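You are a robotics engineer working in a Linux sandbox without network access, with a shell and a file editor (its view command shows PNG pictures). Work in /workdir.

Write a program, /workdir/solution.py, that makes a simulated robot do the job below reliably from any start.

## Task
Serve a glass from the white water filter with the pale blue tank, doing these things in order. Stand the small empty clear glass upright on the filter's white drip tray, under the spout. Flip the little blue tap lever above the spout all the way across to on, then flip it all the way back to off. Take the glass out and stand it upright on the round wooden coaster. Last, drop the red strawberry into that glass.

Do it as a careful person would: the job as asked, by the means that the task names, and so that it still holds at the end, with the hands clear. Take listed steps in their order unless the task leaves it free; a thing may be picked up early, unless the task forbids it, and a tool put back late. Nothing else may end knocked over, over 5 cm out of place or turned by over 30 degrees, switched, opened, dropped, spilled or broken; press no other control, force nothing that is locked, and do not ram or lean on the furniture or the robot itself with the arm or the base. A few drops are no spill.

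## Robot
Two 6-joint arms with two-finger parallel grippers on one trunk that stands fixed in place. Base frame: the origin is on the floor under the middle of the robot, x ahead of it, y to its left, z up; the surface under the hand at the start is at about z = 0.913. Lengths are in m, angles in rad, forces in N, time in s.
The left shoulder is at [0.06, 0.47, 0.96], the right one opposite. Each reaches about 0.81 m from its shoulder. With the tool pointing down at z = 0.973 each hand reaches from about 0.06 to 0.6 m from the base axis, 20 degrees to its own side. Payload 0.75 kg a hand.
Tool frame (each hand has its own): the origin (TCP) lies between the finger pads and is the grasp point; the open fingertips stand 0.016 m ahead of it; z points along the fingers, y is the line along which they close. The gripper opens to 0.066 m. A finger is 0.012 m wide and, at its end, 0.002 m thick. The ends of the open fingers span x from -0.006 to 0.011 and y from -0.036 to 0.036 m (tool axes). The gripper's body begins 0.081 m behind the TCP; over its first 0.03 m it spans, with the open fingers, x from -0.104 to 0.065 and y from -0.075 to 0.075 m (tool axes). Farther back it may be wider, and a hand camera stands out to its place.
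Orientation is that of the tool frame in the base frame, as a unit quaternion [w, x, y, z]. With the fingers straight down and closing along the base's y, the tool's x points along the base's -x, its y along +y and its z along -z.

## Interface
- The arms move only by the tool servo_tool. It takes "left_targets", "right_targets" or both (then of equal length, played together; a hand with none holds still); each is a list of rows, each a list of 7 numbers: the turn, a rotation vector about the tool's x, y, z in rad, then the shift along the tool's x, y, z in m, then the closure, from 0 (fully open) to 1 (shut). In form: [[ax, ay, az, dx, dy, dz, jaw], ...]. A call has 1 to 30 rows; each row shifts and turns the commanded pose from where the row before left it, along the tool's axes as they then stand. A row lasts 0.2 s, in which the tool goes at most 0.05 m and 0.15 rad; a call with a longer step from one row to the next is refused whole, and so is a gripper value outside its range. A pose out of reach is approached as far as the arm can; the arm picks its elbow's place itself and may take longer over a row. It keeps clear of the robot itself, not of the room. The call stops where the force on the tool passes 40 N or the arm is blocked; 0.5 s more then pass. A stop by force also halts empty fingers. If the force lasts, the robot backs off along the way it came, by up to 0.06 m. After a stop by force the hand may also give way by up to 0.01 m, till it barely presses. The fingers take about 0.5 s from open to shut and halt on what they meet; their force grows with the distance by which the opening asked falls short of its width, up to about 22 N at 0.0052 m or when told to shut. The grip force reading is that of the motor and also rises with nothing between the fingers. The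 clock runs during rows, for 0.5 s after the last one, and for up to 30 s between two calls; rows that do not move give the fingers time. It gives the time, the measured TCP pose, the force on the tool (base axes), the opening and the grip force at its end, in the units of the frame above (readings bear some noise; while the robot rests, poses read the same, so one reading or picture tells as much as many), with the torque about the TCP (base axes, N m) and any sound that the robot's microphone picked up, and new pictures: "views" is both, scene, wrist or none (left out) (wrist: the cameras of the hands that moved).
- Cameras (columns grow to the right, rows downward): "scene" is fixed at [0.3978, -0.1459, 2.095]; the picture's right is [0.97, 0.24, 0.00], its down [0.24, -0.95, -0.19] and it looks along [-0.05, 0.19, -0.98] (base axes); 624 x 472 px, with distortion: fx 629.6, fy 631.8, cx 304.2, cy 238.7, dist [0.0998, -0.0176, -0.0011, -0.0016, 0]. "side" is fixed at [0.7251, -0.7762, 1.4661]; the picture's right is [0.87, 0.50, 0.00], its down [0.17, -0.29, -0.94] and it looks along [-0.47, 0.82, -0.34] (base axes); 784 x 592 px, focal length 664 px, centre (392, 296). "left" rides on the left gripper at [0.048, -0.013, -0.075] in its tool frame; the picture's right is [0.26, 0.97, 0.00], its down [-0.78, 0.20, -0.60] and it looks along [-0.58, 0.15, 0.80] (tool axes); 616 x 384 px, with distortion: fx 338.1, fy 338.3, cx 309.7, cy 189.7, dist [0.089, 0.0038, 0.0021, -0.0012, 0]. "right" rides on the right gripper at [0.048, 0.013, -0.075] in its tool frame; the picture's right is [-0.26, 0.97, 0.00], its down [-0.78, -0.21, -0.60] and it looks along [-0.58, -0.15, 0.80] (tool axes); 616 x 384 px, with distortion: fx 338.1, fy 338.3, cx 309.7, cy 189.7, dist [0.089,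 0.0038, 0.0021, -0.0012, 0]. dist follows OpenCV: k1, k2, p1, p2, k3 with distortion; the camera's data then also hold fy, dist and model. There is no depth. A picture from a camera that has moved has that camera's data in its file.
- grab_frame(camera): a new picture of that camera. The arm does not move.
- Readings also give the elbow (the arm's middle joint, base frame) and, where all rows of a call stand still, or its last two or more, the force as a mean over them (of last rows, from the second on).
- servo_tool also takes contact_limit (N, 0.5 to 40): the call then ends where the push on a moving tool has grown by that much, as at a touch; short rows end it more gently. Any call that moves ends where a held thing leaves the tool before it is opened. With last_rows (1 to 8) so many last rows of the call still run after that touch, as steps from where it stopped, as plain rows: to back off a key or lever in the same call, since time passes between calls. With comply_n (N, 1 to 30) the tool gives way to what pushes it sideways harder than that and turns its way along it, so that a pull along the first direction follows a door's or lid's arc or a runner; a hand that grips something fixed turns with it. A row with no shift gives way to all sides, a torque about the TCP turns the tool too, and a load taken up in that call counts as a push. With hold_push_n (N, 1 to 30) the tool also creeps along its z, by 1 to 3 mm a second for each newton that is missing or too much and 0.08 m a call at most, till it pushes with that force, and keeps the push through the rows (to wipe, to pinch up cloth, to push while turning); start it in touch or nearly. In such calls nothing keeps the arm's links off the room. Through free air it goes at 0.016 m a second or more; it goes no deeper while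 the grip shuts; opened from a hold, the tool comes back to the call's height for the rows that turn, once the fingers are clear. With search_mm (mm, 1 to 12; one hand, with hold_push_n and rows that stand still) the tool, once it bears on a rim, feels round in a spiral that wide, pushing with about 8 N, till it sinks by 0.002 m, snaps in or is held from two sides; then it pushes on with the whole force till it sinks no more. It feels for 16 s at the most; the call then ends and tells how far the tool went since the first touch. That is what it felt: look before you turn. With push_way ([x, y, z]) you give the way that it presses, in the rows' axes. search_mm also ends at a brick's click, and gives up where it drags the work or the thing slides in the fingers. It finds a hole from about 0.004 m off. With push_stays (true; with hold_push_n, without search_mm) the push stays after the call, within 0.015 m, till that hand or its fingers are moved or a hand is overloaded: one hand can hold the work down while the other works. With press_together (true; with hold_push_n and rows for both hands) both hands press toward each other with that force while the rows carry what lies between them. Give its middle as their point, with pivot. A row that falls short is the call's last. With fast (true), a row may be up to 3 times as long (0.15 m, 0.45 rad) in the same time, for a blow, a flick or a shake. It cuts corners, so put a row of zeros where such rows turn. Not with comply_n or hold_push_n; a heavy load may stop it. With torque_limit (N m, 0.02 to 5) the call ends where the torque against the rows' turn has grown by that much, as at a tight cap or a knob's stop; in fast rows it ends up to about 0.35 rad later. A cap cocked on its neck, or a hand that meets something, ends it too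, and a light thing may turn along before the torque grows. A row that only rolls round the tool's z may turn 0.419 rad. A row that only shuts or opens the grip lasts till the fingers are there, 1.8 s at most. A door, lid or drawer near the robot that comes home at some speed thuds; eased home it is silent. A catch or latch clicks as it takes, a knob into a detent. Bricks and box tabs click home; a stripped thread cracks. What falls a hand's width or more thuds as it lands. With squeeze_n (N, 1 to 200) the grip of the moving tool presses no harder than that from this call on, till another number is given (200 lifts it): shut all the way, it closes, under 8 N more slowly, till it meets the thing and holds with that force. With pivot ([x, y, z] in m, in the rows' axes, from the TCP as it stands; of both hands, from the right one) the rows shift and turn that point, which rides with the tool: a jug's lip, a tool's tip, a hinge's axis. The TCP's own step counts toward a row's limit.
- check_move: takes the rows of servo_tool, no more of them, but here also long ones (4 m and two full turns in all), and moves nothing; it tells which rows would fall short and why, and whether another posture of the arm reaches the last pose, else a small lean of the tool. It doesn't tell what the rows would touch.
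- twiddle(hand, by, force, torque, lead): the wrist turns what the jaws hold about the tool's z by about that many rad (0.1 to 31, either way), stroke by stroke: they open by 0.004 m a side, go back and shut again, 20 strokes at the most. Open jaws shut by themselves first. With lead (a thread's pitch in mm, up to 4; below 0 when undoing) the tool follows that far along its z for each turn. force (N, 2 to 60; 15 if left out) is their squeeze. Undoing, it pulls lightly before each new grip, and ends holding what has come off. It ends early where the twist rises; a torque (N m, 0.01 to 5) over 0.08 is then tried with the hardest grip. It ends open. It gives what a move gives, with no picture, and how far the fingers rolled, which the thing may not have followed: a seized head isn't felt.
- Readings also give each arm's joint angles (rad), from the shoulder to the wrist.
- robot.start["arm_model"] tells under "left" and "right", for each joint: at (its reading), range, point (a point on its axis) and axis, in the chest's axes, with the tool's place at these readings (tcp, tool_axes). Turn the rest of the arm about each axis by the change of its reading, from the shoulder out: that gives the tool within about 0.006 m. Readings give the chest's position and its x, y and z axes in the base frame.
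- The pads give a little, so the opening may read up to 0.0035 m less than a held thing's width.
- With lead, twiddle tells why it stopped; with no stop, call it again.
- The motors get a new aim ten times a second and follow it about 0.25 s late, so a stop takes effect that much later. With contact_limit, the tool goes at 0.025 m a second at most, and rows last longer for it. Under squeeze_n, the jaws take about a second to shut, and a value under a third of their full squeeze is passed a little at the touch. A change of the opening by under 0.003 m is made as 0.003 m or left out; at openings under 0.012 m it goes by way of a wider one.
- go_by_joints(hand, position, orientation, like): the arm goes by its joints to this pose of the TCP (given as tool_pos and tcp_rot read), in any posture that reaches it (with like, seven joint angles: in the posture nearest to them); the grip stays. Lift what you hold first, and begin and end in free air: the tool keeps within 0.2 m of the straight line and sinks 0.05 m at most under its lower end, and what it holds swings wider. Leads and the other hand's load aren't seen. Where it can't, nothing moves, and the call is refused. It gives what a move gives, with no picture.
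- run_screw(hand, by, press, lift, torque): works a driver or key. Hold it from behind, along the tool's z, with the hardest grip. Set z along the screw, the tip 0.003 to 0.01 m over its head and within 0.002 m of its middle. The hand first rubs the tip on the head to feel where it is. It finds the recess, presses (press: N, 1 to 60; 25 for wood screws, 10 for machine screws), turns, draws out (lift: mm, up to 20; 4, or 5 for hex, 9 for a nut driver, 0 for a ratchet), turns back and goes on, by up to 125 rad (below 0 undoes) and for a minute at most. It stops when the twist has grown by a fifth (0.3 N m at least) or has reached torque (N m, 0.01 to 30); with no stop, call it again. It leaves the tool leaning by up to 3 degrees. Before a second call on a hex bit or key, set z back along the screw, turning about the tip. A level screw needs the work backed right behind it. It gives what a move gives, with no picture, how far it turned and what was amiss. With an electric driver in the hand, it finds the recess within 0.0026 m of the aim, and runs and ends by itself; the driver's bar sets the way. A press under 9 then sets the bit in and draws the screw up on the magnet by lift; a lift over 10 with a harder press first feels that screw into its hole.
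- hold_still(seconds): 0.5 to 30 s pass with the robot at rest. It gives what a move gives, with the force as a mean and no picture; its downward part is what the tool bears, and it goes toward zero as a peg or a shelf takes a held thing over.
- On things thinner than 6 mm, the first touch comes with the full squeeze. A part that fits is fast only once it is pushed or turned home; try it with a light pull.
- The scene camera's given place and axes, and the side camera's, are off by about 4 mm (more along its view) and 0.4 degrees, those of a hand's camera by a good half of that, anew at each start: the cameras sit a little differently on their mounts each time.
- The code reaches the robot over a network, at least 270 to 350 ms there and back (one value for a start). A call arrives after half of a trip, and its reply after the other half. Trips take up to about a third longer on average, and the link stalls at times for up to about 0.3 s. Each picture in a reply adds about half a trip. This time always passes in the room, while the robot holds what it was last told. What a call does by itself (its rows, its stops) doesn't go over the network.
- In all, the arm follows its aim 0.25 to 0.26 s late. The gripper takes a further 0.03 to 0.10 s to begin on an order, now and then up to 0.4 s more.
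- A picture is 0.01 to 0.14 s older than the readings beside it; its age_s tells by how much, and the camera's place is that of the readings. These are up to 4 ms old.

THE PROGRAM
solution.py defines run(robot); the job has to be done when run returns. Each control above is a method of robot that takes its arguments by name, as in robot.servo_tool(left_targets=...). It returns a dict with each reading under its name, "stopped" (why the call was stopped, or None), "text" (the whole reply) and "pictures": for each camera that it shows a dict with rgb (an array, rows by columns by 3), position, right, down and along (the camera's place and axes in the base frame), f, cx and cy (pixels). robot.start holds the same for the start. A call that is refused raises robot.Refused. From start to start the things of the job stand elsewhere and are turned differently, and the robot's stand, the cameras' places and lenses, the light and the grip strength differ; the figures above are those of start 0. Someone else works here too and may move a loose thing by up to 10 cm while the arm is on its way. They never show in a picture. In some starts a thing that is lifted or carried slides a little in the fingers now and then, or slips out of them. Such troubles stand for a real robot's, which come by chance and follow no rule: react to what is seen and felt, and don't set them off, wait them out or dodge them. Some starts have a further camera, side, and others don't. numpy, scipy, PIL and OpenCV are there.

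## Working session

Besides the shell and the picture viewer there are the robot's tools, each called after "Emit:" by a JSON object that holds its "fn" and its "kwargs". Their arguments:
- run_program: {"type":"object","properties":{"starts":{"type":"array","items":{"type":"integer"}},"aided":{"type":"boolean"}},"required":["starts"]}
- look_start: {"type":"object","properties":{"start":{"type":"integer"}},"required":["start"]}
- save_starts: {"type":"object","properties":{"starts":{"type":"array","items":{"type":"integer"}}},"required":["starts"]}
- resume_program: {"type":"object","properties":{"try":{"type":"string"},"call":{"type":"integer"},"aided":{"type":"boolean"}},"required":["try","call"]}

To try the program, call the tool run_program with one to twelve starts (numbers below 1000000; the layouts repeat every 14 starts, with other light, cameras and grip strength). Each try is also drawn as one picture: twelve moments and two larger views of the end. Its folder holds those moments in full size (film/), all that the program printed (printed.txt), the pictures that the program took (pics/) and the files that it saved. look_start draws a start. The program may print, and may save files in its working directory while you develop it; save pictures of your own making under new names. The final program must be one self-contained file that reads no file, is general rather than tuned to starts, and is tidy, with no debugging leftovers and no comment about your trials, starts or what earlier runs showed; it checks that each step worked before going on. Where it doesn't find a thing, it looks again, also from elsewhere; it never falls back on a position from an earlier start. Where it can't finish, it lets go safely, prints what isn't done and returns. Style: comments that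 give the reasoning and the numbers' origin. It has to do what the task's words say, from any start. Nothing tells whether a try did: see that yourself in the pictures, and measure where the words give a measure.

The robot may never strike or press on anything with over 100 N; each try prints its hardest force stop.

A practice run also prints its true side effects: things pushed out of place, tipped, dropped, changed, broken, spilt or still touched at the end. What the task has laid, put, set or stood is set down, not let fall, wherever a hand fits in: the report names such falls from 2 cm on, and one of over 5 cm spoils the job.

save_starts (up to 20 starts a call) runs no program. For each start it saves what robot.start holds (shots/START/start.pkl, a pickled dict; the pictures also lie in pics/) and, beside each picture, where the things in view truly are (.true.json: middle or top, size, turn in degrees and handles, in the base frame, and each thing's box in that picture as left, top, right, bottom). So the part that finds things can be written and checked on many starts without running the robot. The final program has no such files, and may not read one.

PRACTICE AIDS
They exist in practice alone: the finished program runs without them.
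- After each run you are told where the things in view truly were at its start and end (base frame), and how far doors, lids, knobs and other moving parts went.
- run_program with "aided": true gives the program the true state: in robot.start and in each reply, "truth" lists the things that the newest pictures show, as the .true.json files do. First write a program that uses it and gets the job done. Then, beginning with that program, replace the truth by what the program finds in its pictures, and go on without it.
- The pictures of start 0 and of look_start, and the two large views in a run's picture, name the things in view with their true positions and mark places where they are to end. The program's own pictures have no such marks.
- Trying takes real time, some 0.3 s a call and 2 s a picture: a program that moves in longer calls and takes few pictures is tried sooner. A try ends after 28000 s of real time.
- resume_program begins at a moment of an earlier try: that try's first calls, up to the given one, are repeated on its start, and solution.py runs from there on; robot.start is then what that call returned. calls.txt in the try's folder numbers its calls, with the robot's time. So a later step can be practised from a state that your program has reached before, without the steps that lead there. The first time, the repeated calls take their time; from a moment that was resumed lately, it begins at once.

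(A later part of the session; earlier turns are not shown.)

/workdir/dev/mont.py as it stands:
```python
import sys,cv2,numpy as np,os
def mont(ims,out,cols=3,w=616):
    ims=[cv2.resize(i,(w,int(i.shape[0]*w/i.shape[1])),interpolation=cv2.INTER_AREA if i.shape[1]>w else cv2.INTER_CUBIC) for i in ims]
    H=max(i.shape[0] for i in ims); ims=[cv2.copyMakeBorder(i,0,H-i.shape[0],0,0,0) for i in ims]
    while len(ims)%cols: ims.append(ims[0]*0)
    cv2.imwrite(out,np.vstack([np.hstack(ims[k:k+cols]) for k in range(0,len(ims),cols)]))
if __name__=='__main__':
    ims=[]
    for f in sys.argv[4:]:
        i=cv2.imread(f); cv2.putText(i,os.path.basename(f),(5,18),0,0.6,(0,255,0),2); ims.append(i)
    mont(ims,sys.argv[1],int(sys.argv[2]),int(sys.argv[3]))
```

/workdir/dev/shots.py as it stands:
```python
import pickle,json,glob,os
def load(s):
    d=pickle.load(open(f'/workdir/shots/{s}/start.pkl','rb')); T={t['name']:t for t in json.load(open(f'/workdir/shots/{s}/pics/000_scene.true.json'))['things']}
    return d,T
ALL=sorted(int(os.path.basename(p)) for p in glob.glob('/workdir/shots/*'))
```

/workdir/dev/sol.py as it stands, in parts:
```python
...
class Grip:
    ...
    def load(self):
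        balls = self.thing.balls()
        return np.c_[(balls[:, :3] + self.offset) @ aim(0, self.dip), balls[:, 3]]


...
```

```bash
cd /workdir; sed -n 300,600p src/g_job.py
```

```text
        view = self.look(grip.hand)
        self.check_hold(view)
        return view

    def carry(self, target, yaw, watch):
        """Take what is held to above `target()` in short legs; `watch` sees each leg's picture."""
        room, grip, thing = self.room, self.grip, self.grip.thing
        for _ in range(4):
            planned, here = target(), grip.station()
            start = self.lifted(thing, thing.foot, here[3]) if here[2] < CARRY_Z - 0.004 else here
            cost, path = room.route(grip, start, self.lifted(thing, planned, yaw))
            for _, other, _ in room.ways_in(grip, planned)[:12] if path is None else []:
                if path is None:
                    yaw, path = other, room.route(grip, start, self.lifted(thing, planned, other))[1]
            if path is None:
                raise Trouble(f"this grip does not get the {thing.name} to its place")
            for leg in [[start]] + np.array_split(path, (len(path) + 3) // 4):
                watch(self.go_with_load(leg, step=0.015))
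                if apart(target(), planned) > 0.012:
                    break
            else:
                return yaw
        raise Trouble(f"the place for the {thing.name} keeps moving")

    def set_down(self, place, yaw):
        """Lower the held thing until what is under it stops the hand, and let go."""
        grip, place = self.grip, at_height(place, self.room.support(place))
        for height in (0.005, -0.004, -0.008, -0.012, -0.016):
            self.go_with_load([np.r_[place + UP * height, yaw]], step=0.005, in_air=height > 0)
            if height < 0 and grip.thing.foot[2] > place[2] + height + 0.0025:
                break
        grip.thing.foot = at_height(grip.thing.foot, place[2])
        self.holding = False
        grip.hand.set_fingers(grip.opening)
        self.withdraw()
        view = self.look(grip.hand)
        self.follow(grip.thing, view)
        return view

    def fetch(self, thing, target, watch):
        """Pick the thing up and bring it over `target()`, by way of a free spot if need be."""
        self.withdraw()
        self.locate(thing)
        self.glance(self.picture("scene"))
        cost, grip, yaw, end_yaw = self.plan(thing, thing.foot, target())
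        relay_cost, spot = self.relay_spot(thing, target()) if cost > 5 else (np.inf, None)
        if relay_cost + 2 < cost:
            _, grip, yaw, end_yaw = self.plan(thing, thing.foot, spot)
            self.pick(grip, yaw)
            self.set_down(spot, self.carry(lambda: spot, end_yaw, lambda view: None))
            cost, grip, yaw, end_yaw = self.plan(thing, thing.foot, target())
        if grip is None:
            raise Trouble(f"no hand gets the {thing.name} to its place")
        self.pick(grip, yaw)
        return self.carry(target, end_yaw, watch)

    def recover(self):
        """After trouble: put down what is held, on a free spot if one can be reached, and back off."""
        grip = self.grip
        if self.holding and self.still_held():
            here = grip.station()
            try:
                spots = [s for s in self.room.free_spots() if self.room.ways_in(grip, s)]
                spot = min(spots, key=lambda s: apart(s, here), default=here[:3])
                self.set_down(spot, self.carry(lambda: spot, here[3], lambda view: None))
            except Trouble:
                if self.holding and self.still_held():
                    self.set_down(grip.station()[:3], grip.station()[3])
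        if self.holding:  # it has slipped out: see where it has got to
            self.holding, fell_from, grip.thing.foot = False, grip.thing.foot, None
            grip.hand.set_fingers(grip.opening)
            self.withdraw()
            grip.thing.foot = self.spot(grip.thing, self.look(grip.hand), fell_from)
        self.withdraw()

    # ------------------------------------------------------------------------------ the steps

    def under_spout(self):
        return at_height(self.room.filter.origin, TRAY_Z)

    def glass_is_at(self, place, tolerance):
        foot = self.room.glass.foot
        return foot is not None and apart(foot, place) < tolerance

    def glass_to_tray(self):
        # The stream is 14 mm across at most and the glass 53 mm inside: 12 mm off leaves room.
        if not self.glass_is_at(self.under_spout(), 0.012):
            seen = []
            yaw = self.fetch(self.room.glass, self.under_spout,
                             lambda view: seen.append(self.follow_tray(view)))
            if not any(seen[-3:]):
                self.recover()
                self.survey()
                raise Trouble("the tray is not where it was")
            self.set_down(self.under_spout(), yaw)
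            self.check_under_spout()

    def check_under_spout(self):
        if not self.glass_is_at(self.under_spout(), 0.012):
            raise Trouble("the glass does not stand under the spout")

    def see_lever(self, view, reach=0.018):
        """Which way the lever leans, or None.  Its place also tells the filter's, within `reach`."""
        room, place = self.room, self.room.filter
        # The spout's white top gives the colour of the light.
        top = np.mgrid[-0.01:0.06:0.005, -0.014:0.015:0.007, SPOUT_TOP:SPOUT_TOP + 1].T[0]
        light = np.percentile(view.sample(view.rgb, place.to_room(top)), 80, axis=(0, 1)) + 20
        # A part of the lever would fit any lean, so all of it has to show.
        fits = {state: find_outline(view, lambda rgb: blueness(rgb * light.mean() / light),
                                    place.lever(state), place.origin, reach, 0.0004, shown=0.95)[0]
                for state in LEVER_LEANS}
        state = max(fits, key=lambda state: fits[state][0])
        score, origin = fits[state]
        if score < 0.65:
            return None
        if self.glass_is_at(place.origin, GRILLE_R):  # it rides along when the filter slides
            room.glass.foot = room.glass.foot + origin - place.origin
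        place.origin = origin
        self.lever.foot = place.to_room(LEVER_PIVOT + (0.015 * LEVER_LEANS[state], 0, 0))
        return state

    def follow_lever(self, view):
        before = self.lever.foot
        if self.see_lever(view) is None:
            raise Trouble("the lever is not to be seen")
        return apart(before, self.lever.foot)

    def reach_lever(self):
        """Put the fingers round the lever's top from the side, and give the hand's yaw."""
        room, place = self.room, self.room.filter
        self.lever.foot = place.to_room(LEVER_PIVOT + (0.005, 0, 0))
        # Nearly square to the lever's way: a slanting finger would slide off it.
        yaws = place.yaw + np.array([-82, -76, -70, 70, 76, 82]) * DEG
        grips = [Grip(hand, self.lever, dip * DEG, (0, 0, -0.017), LEVER_GAP)
                 for hand in self.hands for dip in (25, 30, 35)]
        ways = [(*way, grip) for grip in grips
                for way in room.ways_in(grip, place.to_room(LEVER_PIVOT + (0.013, 0, 0)), yaws)]
        if not ways:
            raise Trouble("no hand gets to the lever")
        _, yaw, _, grip = min(ways, key=lambda way: way[0])

        def follow_both(view):
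            moved = self.follow_lever(view)
            if not self.flipped_on:
                self.follow(room.glass, view)
                self.check_under_spout()
            return moved

        self.come_near(grip, yaw, follow_both)
        self.close_in(yaw, follow_both, [0.07], 0.003)
        self.close_in(yaw, self.follow_lever, (0.035, 0.015, 0), 0.003)
        return yaw

    def flip_lever(self, yaw, state):
        """Pinch the lever, roll it over to `state`, let go and see that it has snapped home.

        A plain push takes nearly the force that slides the whole filter, and the finger can ride
        over the lever's top.  A pinch holds on, and turns the lever by a pair of forces."""
        grip, hand, place = self.grip, self.grip.hand, self.room.filter
        way = place.axes[:, 0] * np.sign(LEVER_LEANS[state])
        for roll in np.array([17, 21, 21]) * DEG:  # the lever itself leans by 19 degrees
            axes, position = grip.pose(np.r_[place.to_room(LEVER_PIVOT) + way * 0.006, yaw])
            hand.jaw = 1.0
            hand.move((turn(np.cross(UP, way) * roll) @ axes, position), step=0.02, in_air=False,
                      end_width=LEVER_GAP)
            # The lever's two ends lie 13 mm apart: a shorter reach cannot take one for the other.
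            seen = self.see_lever(self.look(hand), 0.008)
            if seen is None or np.linalg.norm(grip.station()[:3] - self.lever.foot) > 0.008:
                seen = self.regain_lever(yaw)
            if seen == state:
                return
        raise Trouble(f"the lever does not go to {state}")

    def regain_lever(self, yaw):
        """Back off till the lever shows, go round it again and tell which way it leans.

        This takes as few moves as it can, for the water may be running."""
        grip = self.grip
        for back in (0.025, 0.06):
            grip.hand.move(grip.pose(grip.station(), 0.02), grip.pose(np.r_[self.lever.foot, yaw], back),
                           step=0.02)
            seen = self.see_lever(self.look(grip.hand))
            if seen is not None:
                self.close_in(yaw, self.follow_lever, [0.02, 0] if back > 0.03 else [0], 0.003)
                return seen
        raise Trouble("the lever is not to be seen")

    def work_lever(self):
        if not self.flipped_on:
            self.glass_to_tray()
        yaw = self.reach_lever()
        grip, hand = self.grip, self.grip.hand
        if not self.flipped_on:
            self.flip_lever(yaw, "on")
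            self.flipped_on = True
        # The glass would be full in some 11 s.  Checking and flipping back take a third of that.
        self.flip_lever(yaw, "off")
        hand.move(grip.pose(np.r_[self.lever.foot, yaw]), look=False)
        self.withdraw()
        if self.see_lever(self.look(hand)) != "off":
            raise Trouble("the lever is not seen to be off")

    def on_coaster(self):
        return at_height(self.room.coaster.foot, COASTER_Z)

    def watch_coaster(self, view):
        """Follow the coaster while the glass is on its way; near it, it has to show."""
        room = self.room
        foot = self.spot(room.coaster, view, room.coaster.foot)
        if foot is not None:
            room.coaster.foot = foot
        return foot is not None

    def glass_to_coaster(self):
        room = self.room
        self.locate(room.coaster)
        # The coaster's radius is 19 mm more than the glass's.
        if not self.glass_is_at(room.coaster.foot, 0.014):
            seen = []
            yaw = self.fetch(room.glass, self.on_coaster, lambda view: seen.append(self.watch_coaster(view)))
            if not any(seen[-2:]):
                room.coaster.lose()
                raise Trouble("the coaster is not where it was")
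            self.watch_coaster(self.set_down(room.coaster.foot, yaw))
            if not self.glass_is_at(room.coaster.foot, 0.014):
                raise Trouble("the glass does not stand well on the coaster")

    def over_glass(self):
        """Where the strawberry is let go: just in the glass's mouth, the fingertips over its rim."""
        return self.room.glass.foot + UP * (GLASS_H - 0.003)

    def watch_glass(self, view):
        """Follow the glass while the strawberry is on its way; the fruit hides a part of the rim."""
        room = self.room
        view.hide(room.berry.outline(), 6)
        foot = self.spot_glass(view, room.glass.foot, 0.02)
        if foot is not None:
            room.glass.foot = foot
        return foot is not None

    def berry_to_glass(self):
        room = self.room
        self.glass_to_coaster()
        self.locate(room.berry)
        if self.glass_is_at(room.berry.foot, GLASS_R):
            return
        yaw = self.fetch(room.berry, self.over_glass, lambda view: None)
        hand = self.grip.hand
        # From a little short of the glass, its far rim shows beyond the fruit.
        short = self.over_glass() + UP * 0.022 - heading(yaw) * 0.018
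        if not self.watch_glass(self.go_with_load([np.r_[short, yaw]])):
            room.glass.lose()
            raise Trouble("the glass is not where it was")
        for height in (0.012, 0):
            self.watch_glass(self.go_with_load([np.r_[self.over_glass() + UP * height, yaw]]))
        self.holding, room.berry.foot = False, None
        hand.set_fingers(0.042)
        self.withdraw()
        view = self.look(hand)
        self.follow(room.glass, view)
        room.berry.foot = self.spot(room.berry, view, room.glass.foot)
        if room.berry.foot is None or not self.glass_is_at(room.berry.foot, GLASS_R):
            raise Trouble("the strawberry is not seen in the glass")


def run(robot):
    job = Job(robot)
    steps = [("find the things", job.survey),
             ("stand the glass on the tray", job.glass_to_tray),
             ("flip the lever on and off", job.work_lever),
             ("stand the glass on the coaster", job.glass_to_coaster),
             ("drop the strawberry into the glass", job.berry_to_glass)]
    tries = 0
    while steps and tries < 6:
        name, step = steps[0]
        try:
            job.recover()
            step()
            steps, tries = steps[1:], 0
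        except Trouble as trouble:
            print(f"Trying to {name}: {trouble}.")
            tries += 1
    for hand in job.hands:
        try:
            job.recover()
            job.park(hand)
        except Trouble as trouble:
            print(f"Trying to clear the {hand.side} hand: {trouble}.")
    print("Not done: " + "; ".join(name for name, _ in steps) + "." if steps else "Done.")
```

```bash
cd /workdir; cat dev/t_gl.py dev/gl_set.py dev/trace.py dev/tr.sh dev/see.py dev/build.sh
```

```text
from gl_set import *
import time
def edge_ways(grey,valid,sig,g0):
    grey=blur(grey,sig); g=(cv2.Sobel(grey,-1,1,0)+1j*cv2.Sobel(grey,-1,0,1))/8
    return g*g/(abs(g)**2+g0**2)*valid
def ring_ways(view,grid,z,g0=.012):
    rgb,valid=grid.plan(view,z); valid=cv2.erode(np.uint8(valid),np.ones((3,3)))>0
    w=edge_ways(np.log(rgb.mean(2)+10),valid,.6,g0)
    n=int(GLASS_R/grid.step)+2; y,x=np.mgrid[-n:n+1,-n:n+1]*grid.step; r=np.hypot(x,y)
    k=np.float32(ramp(abs(r-GLASS_R+GLASS_WALL/2),GLASS_WALL/2+.001,GLASS_WALL/2)); k/=k.sum(); e=k*np.exp(2j*np.arctan2(y,x))
    f=lambda a,b:cv2.filter2D(np.float32(a),-1,np.float32(b),borderType=cv2.BORDER_CONSTANT)
    return (f(w.real,e.real)+f(w.imag,e.imag))/np.maximum(f(valid,k),.6)
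def sides(view,w,foot,rb=.024):
    out=(foot-view.position)*(1,1,0); d=np.linalg.norm(out); res=[]
    for s in (-1,1):
        a=np.arctan2(out[1],out[0])+s*(np.pi/2+np.arcsin(min(.027/d,1))); n=heading(a)
        line=np.linspace(foot+n*rb+UP*.008,foot+n*GLASS_R+UP*(GLASS_H-.012),20)
        P=line[None]-n*np.array([-.001,0,.001,.002,.003])[:,None,None]
        u=view.pixels(line[[0,-1]]); t=complex(*(u[1]-u[0])); t=-(t/abs(t))**2
        val=view.sample(np.float32((w*t.conjugate()).real),P); res.append(val.mean(1).max())
    return np.mean(res)
rows=[]
for i,l in enumerate(load_set()):
    if i%2!=int(sys.argv[1]): continue
    v=view_of(l); r=Room(); r.filter=Filter(*l['filter'][0][:2],l['filter'][1]); r.coaster.foot=l['coaster']; f=l['foot']; berry=l['holding']
    if berry and 'carry' in l['tag']: continue
    if berry: v.hide(ellipsoid(l['berry'],BERRY_R,BERRY_H),6)
    for part in ('spout','nozzle'): v.hide(r.filter.corners(part),3)
    reach=.02 if berry else .13
    grid=Grid.around(f,reach+.035,.001); sup=r.support(np.dstack([grid.x,grid.y,0*grid.x])); within=grid.distance(f)<=reach
    w=edge_ways(np.log(np.float32(v.rgb).mean(2)+10),v.free>250,1.0,.012)
    for level in np.unique(sup[within]):
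        a=ring_ways(v,grid,level+GLASS_H); b=ring_scores(v,grid,level+GLASS_H); m=within&(sup==level)
        for sc,top in grid.peaks(a*m,level+GLASS_H,3,.008)+grid.peaks(b*m,level+GLASS_H,1,.008):
            if sc<=0: continue
            e,mid=fit_rim(v,top,0); p=v.on_level(v.pixels(mid),top[2])[0]-UP*GLASS_H
            rows.append((i,berry,'lever' in l['tag'],apart(top,f),apart(p,f),grid.value(a,top),grid.value(b,top),e,sides(v,w,top-UP*GLASS_H),l['run'],l['k']))
pickle.dump(rows,open(f'glr{sys.argv[1]}.pkl','wb'))
# labelled wrist views: true foot of the glass in the map's frame
from logs import *
import sys,os
def T(l,n):
    for t in l['truth'] or []:
        if t['name']==n: return t
def build(run):
    L=load_log(run); out=[]
    if not L or 'truth' not in L[0]: return out
    # map offset per place of the glass: from logged estimates while it stood still
    groups={}
    for k,l in enumerate(L):
        t=T(l,'juice glass')
        if t is None: continue
        c=np.array(t['centre']); held=l['holding'] and l['width']>.045
        if held: continue
        groups.setdefault(tuple(np.round(c,3)),[]).append(k)
    offs=[(L[k+1]['glass']-np.array(c))[:2] for c,ks in groups.items() for k in ks if k+1<len(L) and L[k+1]['glass'] is not None and 'close_in<pick' in L[k]['tag'] and L[k]['width']>.06]
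    if not offs: return out
    off=np.median(offs,axis=0)
    for c,ks in groups.items():
        c=np.array(c); own=[(L[k+1]['glass']-c)[:2] for k in ks if k+1<len(L) and L[k+1]['glass'] is not None]
        own=[o for o in own if np.linalg.norm(o-off)<.008]
        o=np.median(own,axis=0) if len(own)>=2 else off
        for k in ks[:22]:
            l=L[k]; foot=np.r_[c[:2]+o,c[2]-GLASS_H/2]; v=view_of(l)
            uv=v.pixels(cylinder(foot+UP*GLASS_H,GLASS_R,0)); ins=((uv>0)&(uv<(616,384))).all(1).mean()
            if ins>.6 and np.linalg.norm(v.position-foot)<.42:
                l=dict(l); l['truth']=None; l['foot']=foot; l['run']=run; l['k']=k; l['rgb']=cv2.imencode('.png',l['rgb'])[1]; l['free']=np.packbits(l['free']>0); out.append(l)
    return out
def load_set():
    import glob
    for f in sorted(glob.glob('/workdir/dev/gl/*.pkl')):
        for l in pickle.load(open(f,'rb')):
            l['rgb']=cv2.imdecode(l['rgb'],1); l['free']=np.unpackbits(l['free']).reshape(l['rgb'].shape[:2])*np.uint8(255); yield l
if __name__=='__main__':
    os.makedirs('gl',exist_ok=True)
    for r in sys.argv[1:]:
        r=os.path.basename(r); o=build(r); pickle.dump(o,open(f'gl/{r}.pkl','wb')); print(r,len(o),end='; ')


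import pickle, sys, time, traceback
np.set_printoptions(suppress=True, precision=1, linewidth=200)
_LOG=[]; _T=open('trace.txt','w')
def _p(*a): print(*a,file=_T,flush=True)
def _tr(h,name):
    for t in h.reply.get('truth',[]) or []:
        if t['name']==name: return t
def _wrap(cls,name,after=None,before=None):
    f=getattr(cls,name)
    def g(*a,**k):
        if before: before(*a,**k)
        r=f(*a,**k)
        if after: after(r,*a,**k)
        return r
    setattr(cls,name,g)
def _mv(self,*poses,**k): self._goal=poses[-1]
def _look(v,job,h):
    A,p=h.true_pose(); rep=h.reply; goal=getattr(h,'_goal',None); h._goal=None; r=job.room
    who='<'.join(f.name for f in traceback.extract_stack()[-3:-9:-1] if f.name not in('g','run','<lambda>','<module>','_run_code','_run_module_as_main'))
    _LOG.append(dict(tag=who,side=h.side,key=int(v.rgb.sum()),position=v.position,axes=v.axes,lens=v.lens,dist=v.dist,free=v.free.copy()>0,pose=(A,p),width=h.width(),truth=rep.get('truth'),filter=(r.filter.origin,r.filter.yaw),glass=r.glass.foot,coaster=r.coaster.foot,berry=r.berry.foot,holding=job.holding))
    _LOG[-1]['free']=np.packbits(_LOG[-1]['free'])
    s='' if goal is None else f'miss {(p-goal[1])*1e3} {np.linalg.norm(turn_vector(A@goal[0].T))/DEG:.1f}'
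    _p(f'#{len(_LOG)-1} {who} {h.side[0]} t{rep["clock"]:.0f}','' if v.matched else 'NOMATCH',f'p {np.round(p*1e3).astype(int)} err {h.error[:3]/DEG}{h.error[3:]*1e3}',s,f'F{np.linalg.norm(rep[h.side+"_force"]):.0f} w{h.width()*1e3:.1f}/{rep[h.side+"_gripper_force"]:.0f}',rep.get('heard') or '',(_tr(h,'water filter tap') or {}).get('now','') if 'lever' in who else '')
_wrap(Hand,'move',before=_mv); _wrap(Job,'look',after=_look)
_last={}
def _note(name):
    f=globals()[name]
    def g(*a,**k):
        r=f(*a,**k); _last.setdefault(name,[]).append(r); return r
    globals()[name]=g
_note('fit_rim'); _note('find_outline')
def _clear(*a,**k): _last.clear()
def _d(a,b): return None if a is None else (a-b)[:2]*1e3
_wrap(Job,'spot_glass',before=_clear,after=lambda r,j,v,near,reach:_p('    glass',_d(r,near),[round(x[0],2) for x in _last.get('fit_rim',[])],'q',np.round(getattr(j,'_q',0),2)))
_wrap(Job,'spot',before=_clear,after=lambda r,j,t,v,near,*a:t is j.room.glass or _p('   ',t.name,_d(r,near),[round(x[0][0],2) for x in _last['find_outline']]))
_wrap(Job,'see_lever',before=_clear,after=lambda r,j,v,*a:_p('    lever',r,[round(x[0][0],2) for x in _last['find_outline']],j.room.filter.origin*1e3))
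_wrap(Job,'check_hold',before=_clear,after=lambda r,j,v:_last and _p('    hold',round(_last['fit_rim'][0][0],2),j.grip.offset*1e3,'foot',j.room.glass.foot*1e3))
_wrap(Job,'follow_tray',after=lambda r,j,v:_p('    tray',r,j.room.filter.origin*1e3))
_wrap(Job,'pick',before=lambda j,g,yaw:_p('PICK',g.thing.name,g.hand.side,round(g.dip/DEG),round(yaw/DEG),g.thing.foot*1e3))
_wrap(Job,'carry',before=lambda j,t,yaw,w:_p('CARRY',t()*1e3,round(yaw/DEG)))
_wrap(Job,'survey',after=lambda r,j:_p('SURVEY',j.room.filter.origin*1e3,round(j.room.filter.yaw/DEG,1),[(t.name,t.foot*1e3) for t in j.room.things()]))
_wrap(Hand,'swing',before=lambda h,q:_p('  swing',h.side[0],np.round(q/DEG).astype(int)))
_Tinit=Trouble.__init__
def _ti(self,*a): _Tinit(self,*a); _p('TROUBLE',*a)
Trouble.__init__=_ti
_run=run
def run(robot):
    try: _run(robot)
    finally: pickle.dump(_LOG,open('log.pkl','wb'))
#!/bin/bash
# usage: tr.sh run [from [to]]  : compact trace
sed -E 's/err \[[^]]*\]\[[^]]*\]//; s/ +/ /g; s/\[ /[/g; s/<[a-z_<]*//; s/array//g' /workdir/runs/$1*/trace.txt | grep -v '^ swing' | awk '/^ /{printf " |%s",$0;next}{printf "\n%s",$0}' | sed -n "${2:-1},${3:-\$}p" | cut -c1-${W:-190}
from logs import *
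from mont import mont
import sys
L=load_log(sys.argv[1]); ims=[]
for k in sys.argv[2:]:
    l=L[int(k)]; v=view_of(l); im=v.rgb[...,::-1].copy()
    if l['glass'] is not None: draw(v,im,cylinder(l['glass']+UP*GLASS_H,GLASS_R,0))
    if l['coaster'] is not None: draw(v,im,cylinder(l['coaster']+UP*.006,COASTER_R,0),(255,0,0))
    draw(v,im,cylinder(at_height(l['filter'][0],TRAY_Z),GRILLE_R,0),(0,0,255))
    cv2.putText(im,f"{k} {l['tag'][:30]}",(5,18),0,0.6,(0,255,0),2); ims.append(im)
n=len(ims); mont(ims,'/workdir/pics/a.png',min(n,3) if n<=9 else 4,616 if n<=2 else 500 if n<=9 else 420)
#!/bin/bash
cd /workdir; cat src/*.py > dev/sol.py; cat dev/sol.py $@ > solution.py
```

```bash
cd /workdir/dev; cat t_gl3.py; cat t_gg.py; cat t_g.py; cat logs.py; ls
```

```text
import pickle,numpy as np
from scipy.optimize import minimize
np.set_printoptions(suppress=True,precision=2,linewidth=200)
R=pickle.load(open('glr0.pkl','rb'))+pickle.load(open('glr1.pkl','rb')); A=np.array([r[:9] for r in R],float)
has={i:((A[:,0]==i)&(A[:,3]<.005)).any() for i in np.unique(A[:,0])}
print([ (R[np.argmax(A[:,0]==i)][9:],round(A[A[:,0]==i,3].min()*1e3)) for i in has if not has[i] and not A[np.argmax(A[:,0]==i),2]])
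ok=np.array([has[i] for i in A[:,0]]); sel=ok&(A[:,1]==0)&((A[:,3]<.005)|(A[:,3]>.009))
X=np.c_[A[sel,5:9],np.ones(sel.sum())]; y=np.where(A[sel,3]<.005,1,-1)
w=minimize(lambda w:np.logaddexp(0,-y*(X@w)).sum()+.01*(w[:4]**2).sum(),np.zeros(5)).x; print(w)
for nm,w in (('fit',w[:4]/w[1]),('old',(0,1,1,0)),('ring+sides',(0,1,0,.5)),('r+e/2+s/2',(0,1,.5,.5)),('r+e+s',(0,1,1,1)),('r+e+.7s',(0,1,1,.7))):
  for name,m in (('plain',(A[:,1]==0)&(A[:,2]==0)),('lever',A[:,2]==1)):
    B=A[m&ok]; ids=np.unique(B[:,0]); s=B[:,5:9]@w; t=np.array([s[(B[:,0]==i)&(B[:,3]<.005)].max() for i in ids]); f=np.array([s[(B[:,0]==i)&(B[:,3]>.009)].max(initial=0) for i in ids])
    print(f'{nm:11}',name,'true',np.percentile(t,[0,1,5,50]),'false',np.percentile(f,[50,95,99,100]),'wrong',(f>t).sum(),'margin',np.percentile(t-f,[0,1,5]))
s=A[:,5:9]@(0,1,.5,.5); m=ok&(A[:,1]==0)&(A[:,2]==0)
for k in np.argsort(-s*(m&(A[:,3]>.009)))[:8]: print(R[k][9:],round(A[k,3]*1e3),A[k,5:9])
# candidates for the glass in the overhead picture: features
from logs import *
from shots import *
import sys
class R:
    class Refused(Exception): pass
    def __init__(s,d): s.start=d
    def grab_frame(s,camera): return {'pictures':s.start['pictures']}
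rows=[]
for s in ALL[int(sys.argv[1])::2]:
    d,T=load(s); j=Job(R(d)); room=j.room; room.glass.not_at=[np.zeros(3)]; j.survey(); view=j.picture('scene')
    for o in room.outlines(): view.hide(o,2)
    e=[round(apart(t.foot,T[t.name]['centre'])*1e3) if t.foot is not None else 999 for t in (room.coaster,room.berry)]+[round(apart(room.filter.origin,T['water filter stand'].get('top',T['water filter stand'].get('centre')))*1e3)]
    if max(e)>15 or not all(h.calibrated for h in j.hands): print(s,e,[h.calibrated for h in j.hands])
    grid=work_grid(.0015); points=np.dstack([grid.x,grid.y,np.zeros_like(grid.x)])
    bare=((grid.x<0.72)&(room.tray_gap(points)>0.02)&(room.counter.grid.value(room.counter.clutter_gap,points)>0.02)&(room.counter.grid.value(room.counter.edge_gap,points)>0.025))
    grey=np.log(grid.plan(view,COUNTER_Z+0.008)[0].min(2)+10); base=grid.disc_mean(grey,0,.018)-grid.disc_mean(grey,.026,.042)
    rs=ring_scores(view,grid,COUNTER_Z+GLASS_H)
    for sc,f in grid.peaks((rs+.1*ramp(base,0,.15))*bare,COUNTER_Z,5,.06):
        rows.append((s,apart(f,T['juice glass']['centre'])<.02,f[0],f[1],grid.value(rs,f),grid.value(base,f),fit_rim(view,f+UP*GLASS_H,0)[0],room.counter.grid.value(room.counter.clutter_gap,f)))
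pickle.dump(rows,open(f'gg{sys.argv[1]}.pkl','wb'))
from logs import *
import sys
class J(Job):
    def __init__(s,l):
        s.room=r=Room(); r.filter=Filter(*l['filter'][0][:2],l['filter'][1]); r.glass.foot=l['glass']; r.coaster.foot=l['coaster']; r.berry.foot=l['berry']
if __name__=='__main__':
  for r in sys.argv[1:]:
    o=[]
    for k,l in enumerate(load_log(r)):
        if l['tag'].startswith('close_in') and ('lever' in l['tag'] or r.startswith('013')) or l['tag'].startswith('work_lever'):
            j=J(l); p=j.spot_glass(view_of(l),j.under_spout(),.015); o.append(f'{j._q:.2f}'+('' if p is None else f'({apart(p,l["glass"])*1e3:.0f})'))
    print(r,*o)
import pickle,numpy as np,cv2,glob
from sol import *
np.set_printoptions(suppress=True,linewidth=200,precision=1)
def load_log(r):
    import os
    f=glob.glob(f'/workdir/runs/{r}*/log.pkl')[0]; L=pickle.load(open(f,'rb'))
    if L and 'key' in L[0]:
        P={}
        for p in glob.glob(os.path.dirname(f)+'/pics/*.png'):
            i=cv2.imread(p)[...,::-1].copy(); P[int(i.sum())]=i
        for l in L:
            l['rgb']=P[l['key']]; l['free']=np.unpackbits(l['free']).reshape(l['rgb'].shape[:2])*np.uint8(255)
    return L
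def view_of(l):
    v=View.__new__(View)
    for k in ('position','axes','lens','dist','free'): setattr(v,k,l[k].copy())
    v.rgb=l['rgb']; return v
def draw(v,im,pts,col=(0,255,0)):
    for u in v.pixels(pts).reshape(-1,2): cv2.circle(im,(int(round(u[0])),int(round(u[1]))),1,col,-1)
def shaded(v):
    im=v.rgb[...,::-1].copy(); im[v.free==0]=im[v.free==0]//2+np.uint8([60,0,60]); return im
E0.npy
build.sh
dev_list.py
dev_side.py
e1.py
e2.py
e3.py
e4.py
e5.py
e6.py
e7.py
fing.npz
fing.py
fing2.py
fing3.py
fit.py
fit2.py
g1.py
geo.py
gg0.pkl
gg1.pkl
gl
gl_set.py
glr0.pkl
glr1.pkl
hy.pkl
hy2.pkl
lev_stats.sh
lib0.py
logs.py
mont.py
near_015_start7.pkl
near_015_start8.pkl
reg.py
see.py
shots.py
sol.py
t_ag.py
t_cal.py
t_clear.py
t_co.py
t_far.py
t_g.py
t_gg.py
t_gl.py
t_gl2.py
t_gl3.py
t_jo.py
t_lev.py
t_lg.py
t_lg2.py
t_lg3.py
t_near.py
t_out.py
t_plan.py
t_reach.py
t_reg.py
t_rim.py
t_scene.py
t_scene2.py
t_scene3.py
t_sv.py
t_w.py
t_w2.py
t_w3.py
tr.sh
trace.py
vis0.py
x0.py
x1.py
```

```bash
cd /workdir/dev; cat > t_gl4.py <<'E'
import pickle,numpy as np
np.set_printoptions(suppress=True,precision=2,linewidth=200)
R=pickle.load(open('glr0.pkl','rb'))+pickle.load(open('glr1.pkl','rb')); A=np.array([r[:9] for r in R],float)
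has={i:((A[:,0]==i)&(A[:,3]<.005)).any() for i in np.unique(A[:,0])}
ok=np.array([has[i] for i in A[:,0]])
for nm,w in (('r+e',(0,1,1,0)),('r+e+.5s',(0,1,1,.5)),('r+1.5e+.5s',(0,1,1.5,.5)),('r+2e+.5s',(0,1,2,.5)),('r+2e+s',(0,1,2,1))):
  w=np.array(w)/sum(w)
  for name,m in (('plain',(A[:,1]==0)&(A[:,2]==0)),('lever',A[:,2]==1),('berry',A[:,1]==1)):
    B=A[m&ok]; ids=np.unique(B[:,0]); s=B[:,5:9]@w; t=np.array([s[(B[:,0]==i)&(B[:,3]<.005)].max() for i in ids]); f=np.array([s[(B[:,0]==i)&(B[:,3]>.009)].max(initial=0) for i in ids])
    print(f'{nm:11}',name,len(ids),'of',len(np.unique(A[m,0])),'true',np.percentile(t,[0,1,5,50]),'false',np.percentile(f,[50,95,99,100]),'wrong',(f>t).sum(),'margin',np.percentile(t-f,[0,1,5]))
w=np.array((0,1,1.5,.5))/3; s=A[:,5:9]@w; m=ok&(A[:,1]==0)&(A[:,2]==0)
for k in np.argsort(-s*(m&(A[:,3]>.009)))[:8]: print('F',R[k][9:],round(A[k,3]*1e3),A[k,5:9],round(s[k],2))
ids=np.unique(A[m,0]); best=[max(np.where((A[:,0]==i)&(A[:,3]<.005))[0],key=lambda k:s[k]) for i in ids]
for k in sorted(best,key=lambda k:s[k])[:10]: print('T',R[k][9:],A[k,5:9],round(s[k],2))
E
python3 t_gl4.py
```

```text
r+e         plain 404 of 409 true [0.38 0.45 0.53 0.67] false [0.31 0.41 0.47 0.5 ] wrong 0 margin [0.01 0.13 0.21]
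r+e         lever 188 of 203 true [0.25 0.28 0.37 0.55] false [0.34 0.43 0.46 0.47] wrong 14 margin [-0.12 -0.1  -0.03]
r+e         berry 55 of 55 true [0.26 0.28 0.3  0.49] false [0.22 0.35 0.37 0.37] wrong 5 margin [-0.07 -0.07 -0.03]
r+e+.5s     plain 404 of 409 true [0.26 0.46 0.57 0.71] false [0.29 0.41 0.5  0.53] wrong 0 margin [0.08 0.12 0.24]
r+e+.5s     lever 188 of 203 true [0.28 0.35 0.42 0.61] false [0.33 0.47 0.52 0.55] wrong 5 margin [-0.11 -0.06  0.06]
r+e+.5s     berry 55 of 55 true [0.14 0.14 0.16 0.37] false [0.17 0.28 0.29 0.29] wrong 5 margin [-0.16 -0.16 -0.05]
r+1.5e+.5s  plain 404 of 409 true [0.32 0.49 0.58 0.71] false [0.32 0.45 0.53 0.57] wrong 0 margin [0.09 0.13 0.22]
r+1.5e+.5s  lever 188 of 203 true [0.32 0.37 0.44 0.62] false [0.36 0.5  0.53 0.57] wrong 5 margin [-0.08 -0.03  0.07]
r+1.5e+.5s  berry 55 of 55 true [0.18 0.18 0.2  0.42] false [0.2  0.3  0.32 0.33] wrong 4 margin [-0.13 -0.13 -0.02]
r+2e+.5s    plain 404 of 409 true [0.36 0.5  0.58 0.71] false [0.34 0.47 0.56 0.6 ] wrong 0 margin [0.1  0.14 0.22]
r+2e+.5s    lever 188 of 203 true [0.34 0.39 0.45 0.63] false [0.38 0.52 0.54 0.59] wrong 4 margin [-0.06 -0.02  0.07]
r+2e+.5s    berry 55 of 55 true [0.21 0.21 0.24 0.46] false [0.23 0.33 0.35 0.36] wrong 3 margin [-0.12 -0.12 -0.01]
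r+2e+s      plain 404 of 409 true [0.25 0.52 0.6  0.73] false [0.33 0.47 0.57 0.62] wrong 0 margin [0.02 0.15 0.23]
r+2e+s      lever 188 of 203 true [0.34 0.39 0.47 0.66] false [0.37 0.54 0.58 0.64] wrong 4 margin [-0.09 -0.03  0.06]
r+2e+s      berry 55 of 55 true [0.12 0.12 0.15 0.4 ] false [0.2  0.29 0.31 0.32] wrong 5 margin [-0.17 -0.17 -0.06]
F ('015_start10', 7) 10 [0.43 0.17 0.77 0.77] 0.57
F ('012_start4', 17) 10 [0.38 0.24 0.76 0.64] 0.57
F ('016_start7', 17) 12 [0.5  0.18 0.76 0.75] 0.56
F ('015_start11', 33) 12 [0.46 0.15 0.78 0.62] 0.54
F ('015_start12', 44) 13 [0.57 0.19 0.74 0.61] 0.53
F ('015_start12', 4) 121 [0.47 0.35 0.55 0.83] 0.53
F ('012_start2', 30) 9 [0.31 0.26 0.63 0.73] 0.52
F ('015_start10', 8) 10 [0.47 0.16 0.7  0.63] 0.51
T ('015_start12', 2) [ 0.35  0.33  0.6  -0.54] 0.32
T ('016_start104', 31) [0.57 0.16 0.61 0.7 ] 0.47
T ('016_start104', 33) [0.55 0.12 0.63 0.71] 0.48
T ('016_start104', 32) [0.53 0.19 0.62 0.62] 0.48
T ('015_start12', 10) [0.44 0.49 0.63 0.03] 0.49
T ('015_start12', 9) [0.46 0.46 0.68 0.01] 0.49
T ('015_start4', 6) [0.41 0.38 0.52 0.66] 0.5
T ('016_start7', 6) [0.49 0.39 0.61 0.38] 0.5
T ('012_start4', 6) [0.37 0.43 0.5  0.7 ] 0.51
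T ('016_start104', 51) [0.6  0.15 0.68 0.73] 0.51
```

```bash
cd /workdir/dev; cat > t_gl5.py <<'E'
import pickle,numpy as np
np.set_printoptions(suppress=True,precision=2,linewidth=200)
R=pickle.load(open('glr0.pkl','rb'))+pickle.load(open('glr1.pkl','rb')); A=np.array([r[:9] for r in R],float)
out={}
for i in np.unique(A[A[:,1]==1,0]):
    k=np.where(A[:,0]==i)[0]; t=[j for j in k if A[j,3]<.005]; f=[j for j in k if A[j,3]>.009]
    t=max(t,key=lambda j:A[j,6]+A[j,7]); f=max(f,key=lambda j:A[j,6]+A[j,7]) if f else None
    out.setdefault(R[t][9],[]).append(f"{R[t][10]}: {A[t,6]:.2f} {A[t,7]:.2f} d{A[t,4]*1e3:.0f} / "+('' if f is None else f"{A[f,6]:.2f} {A[f,7]:.2f}"))
for r,o in out.items(): print(r,' | '.join(o))
E
python3 t_gl5.py; python3 see.py 016_start100 $(grep -h 'berry_to_glass' ../runs/016_start100/trace.txt | grep '^#' | grep -v 'fetch' | sed -E 's/^#([0-9]+).*/\1/' | tail -4)
```

```text
012_start1 58: 0.41 0.69 d1 / 0.04 0.36 | 59: 0.27 0.71 d1 / 0.05 0.37 | 60: 0.27 0.67 d1 / 0.12 0.51
012_start2 62: 0.38 0.63 d2 / 0.07 0.33 | 63: 0.23 0.42 d4 / 0.07 0.40 | 64: 0.32 0.66 d2 / 
012_start3 58: 0.40 0.71 d2 / 0.00 0.36 | 59: 0.17 0.48 d3 / 0.30 0.39 | 60: 0.17 0.72 d2 / 0.26 0.32
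012_start4 70: 0.43 0.71 d0 / 0.08 0.36 | 71: 0.31 0.55 d1 /  | 72: 0.31 0.70 d0 / 
012_start5 76: 0.41 0.71 d1 / 0.00 0.30 | 77: 0.20 0.42 d1 / 0.28 0.32 | 78: 0.31 0.74 d0 / 0.14 0.43
012_start6 76: 0.38 0.67 d1 / 0.00 0.34 | 77: 0.26 0.64 d1 /  | 78: 0.31 0.74 d1 / 0.16 0.51
015_start11 79: 0.42 0.71 d2 / 0.08 0.44 | 80: 0.17 0.49 d2 / 0.09 0.40 | 81: 0.30 0.68 d1 / 
015_start12 91: 0.35 0.63 d1 / 0.08 0.36 | 92: 0.27 0.48 d2 / 0.08 0.39 | 93: 0.29 0.63 d1 / 0.07 0.43
015_start13 61: 0.47 0.76 d1 / 0.12 0.39 | 62: 0.18 0.44 d2 / 0.28 0.35 | 63: 0.28 0.76 d1 / 0.04 0.46
015_start4 59: 0.42 0.77 d0 / 0.09 0.33 | 60: 0.27 0.55 d2 /  | 61: 0.29 0.77 d1 / 0.13 0.57
015_start8 60: 0.38 0.68 d0 / 0.00 0.35 | 61: 0.21 0.51 d2 / 0.27 0.30 | 62: 0.30 0.73 d0 / 
015_start9 60: 0.37 0.62 d1 / 0.00 0.33 | 61: 0.26 0.46 d1 / 0.07 0.33 | 62: 0.30 0.68 d0 / 0.08 0.55
016_start10 58: 0.41 0.64 d1 / 0.03 0.36 | 59: 0.20 0.39 d4 / 0.32 0.41 | 60: 0.32 0.78 d0 / 0.01 0.33
016_start100 64: 0.40 0.65 d0 / 0.00 0.30 | 65: 0.22 0.45 d0 / 0.10 0.42 | 66: 0.26 0.70 d0 / 0.07 0.47
016_start101 58: 0.41 0.64 d1 / 0.03 0.36 | 59: 0.20 0.39 d4 / 0.32 0.41 | 60: 0.32 0.78 d0 / 0.01 0.33
016_start102 61: 0.43 0.71 d1 / 0.06 0.39 | 62: 0.22 0.59 d2 /  | 63: 0.28 0.70 d1 / 
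016_start103 78: 0.38 0.72 d1 / 0.00 0.45 | 79: 0.14 0.44 d2 / 0.08 0.31 | 80: 0.29 0.76 d1 / 0.12 0.52
016_start104 66: 0.02 0.50 d1 / 0.26 0.33
016_start7 62: 0.31 0.57 d1 / 0.08 0.42 | 63: 0.28 0.45 d1 / 0.00 0.37 | 64: 0.30 0.72 d0 / 0.05 0.47
```

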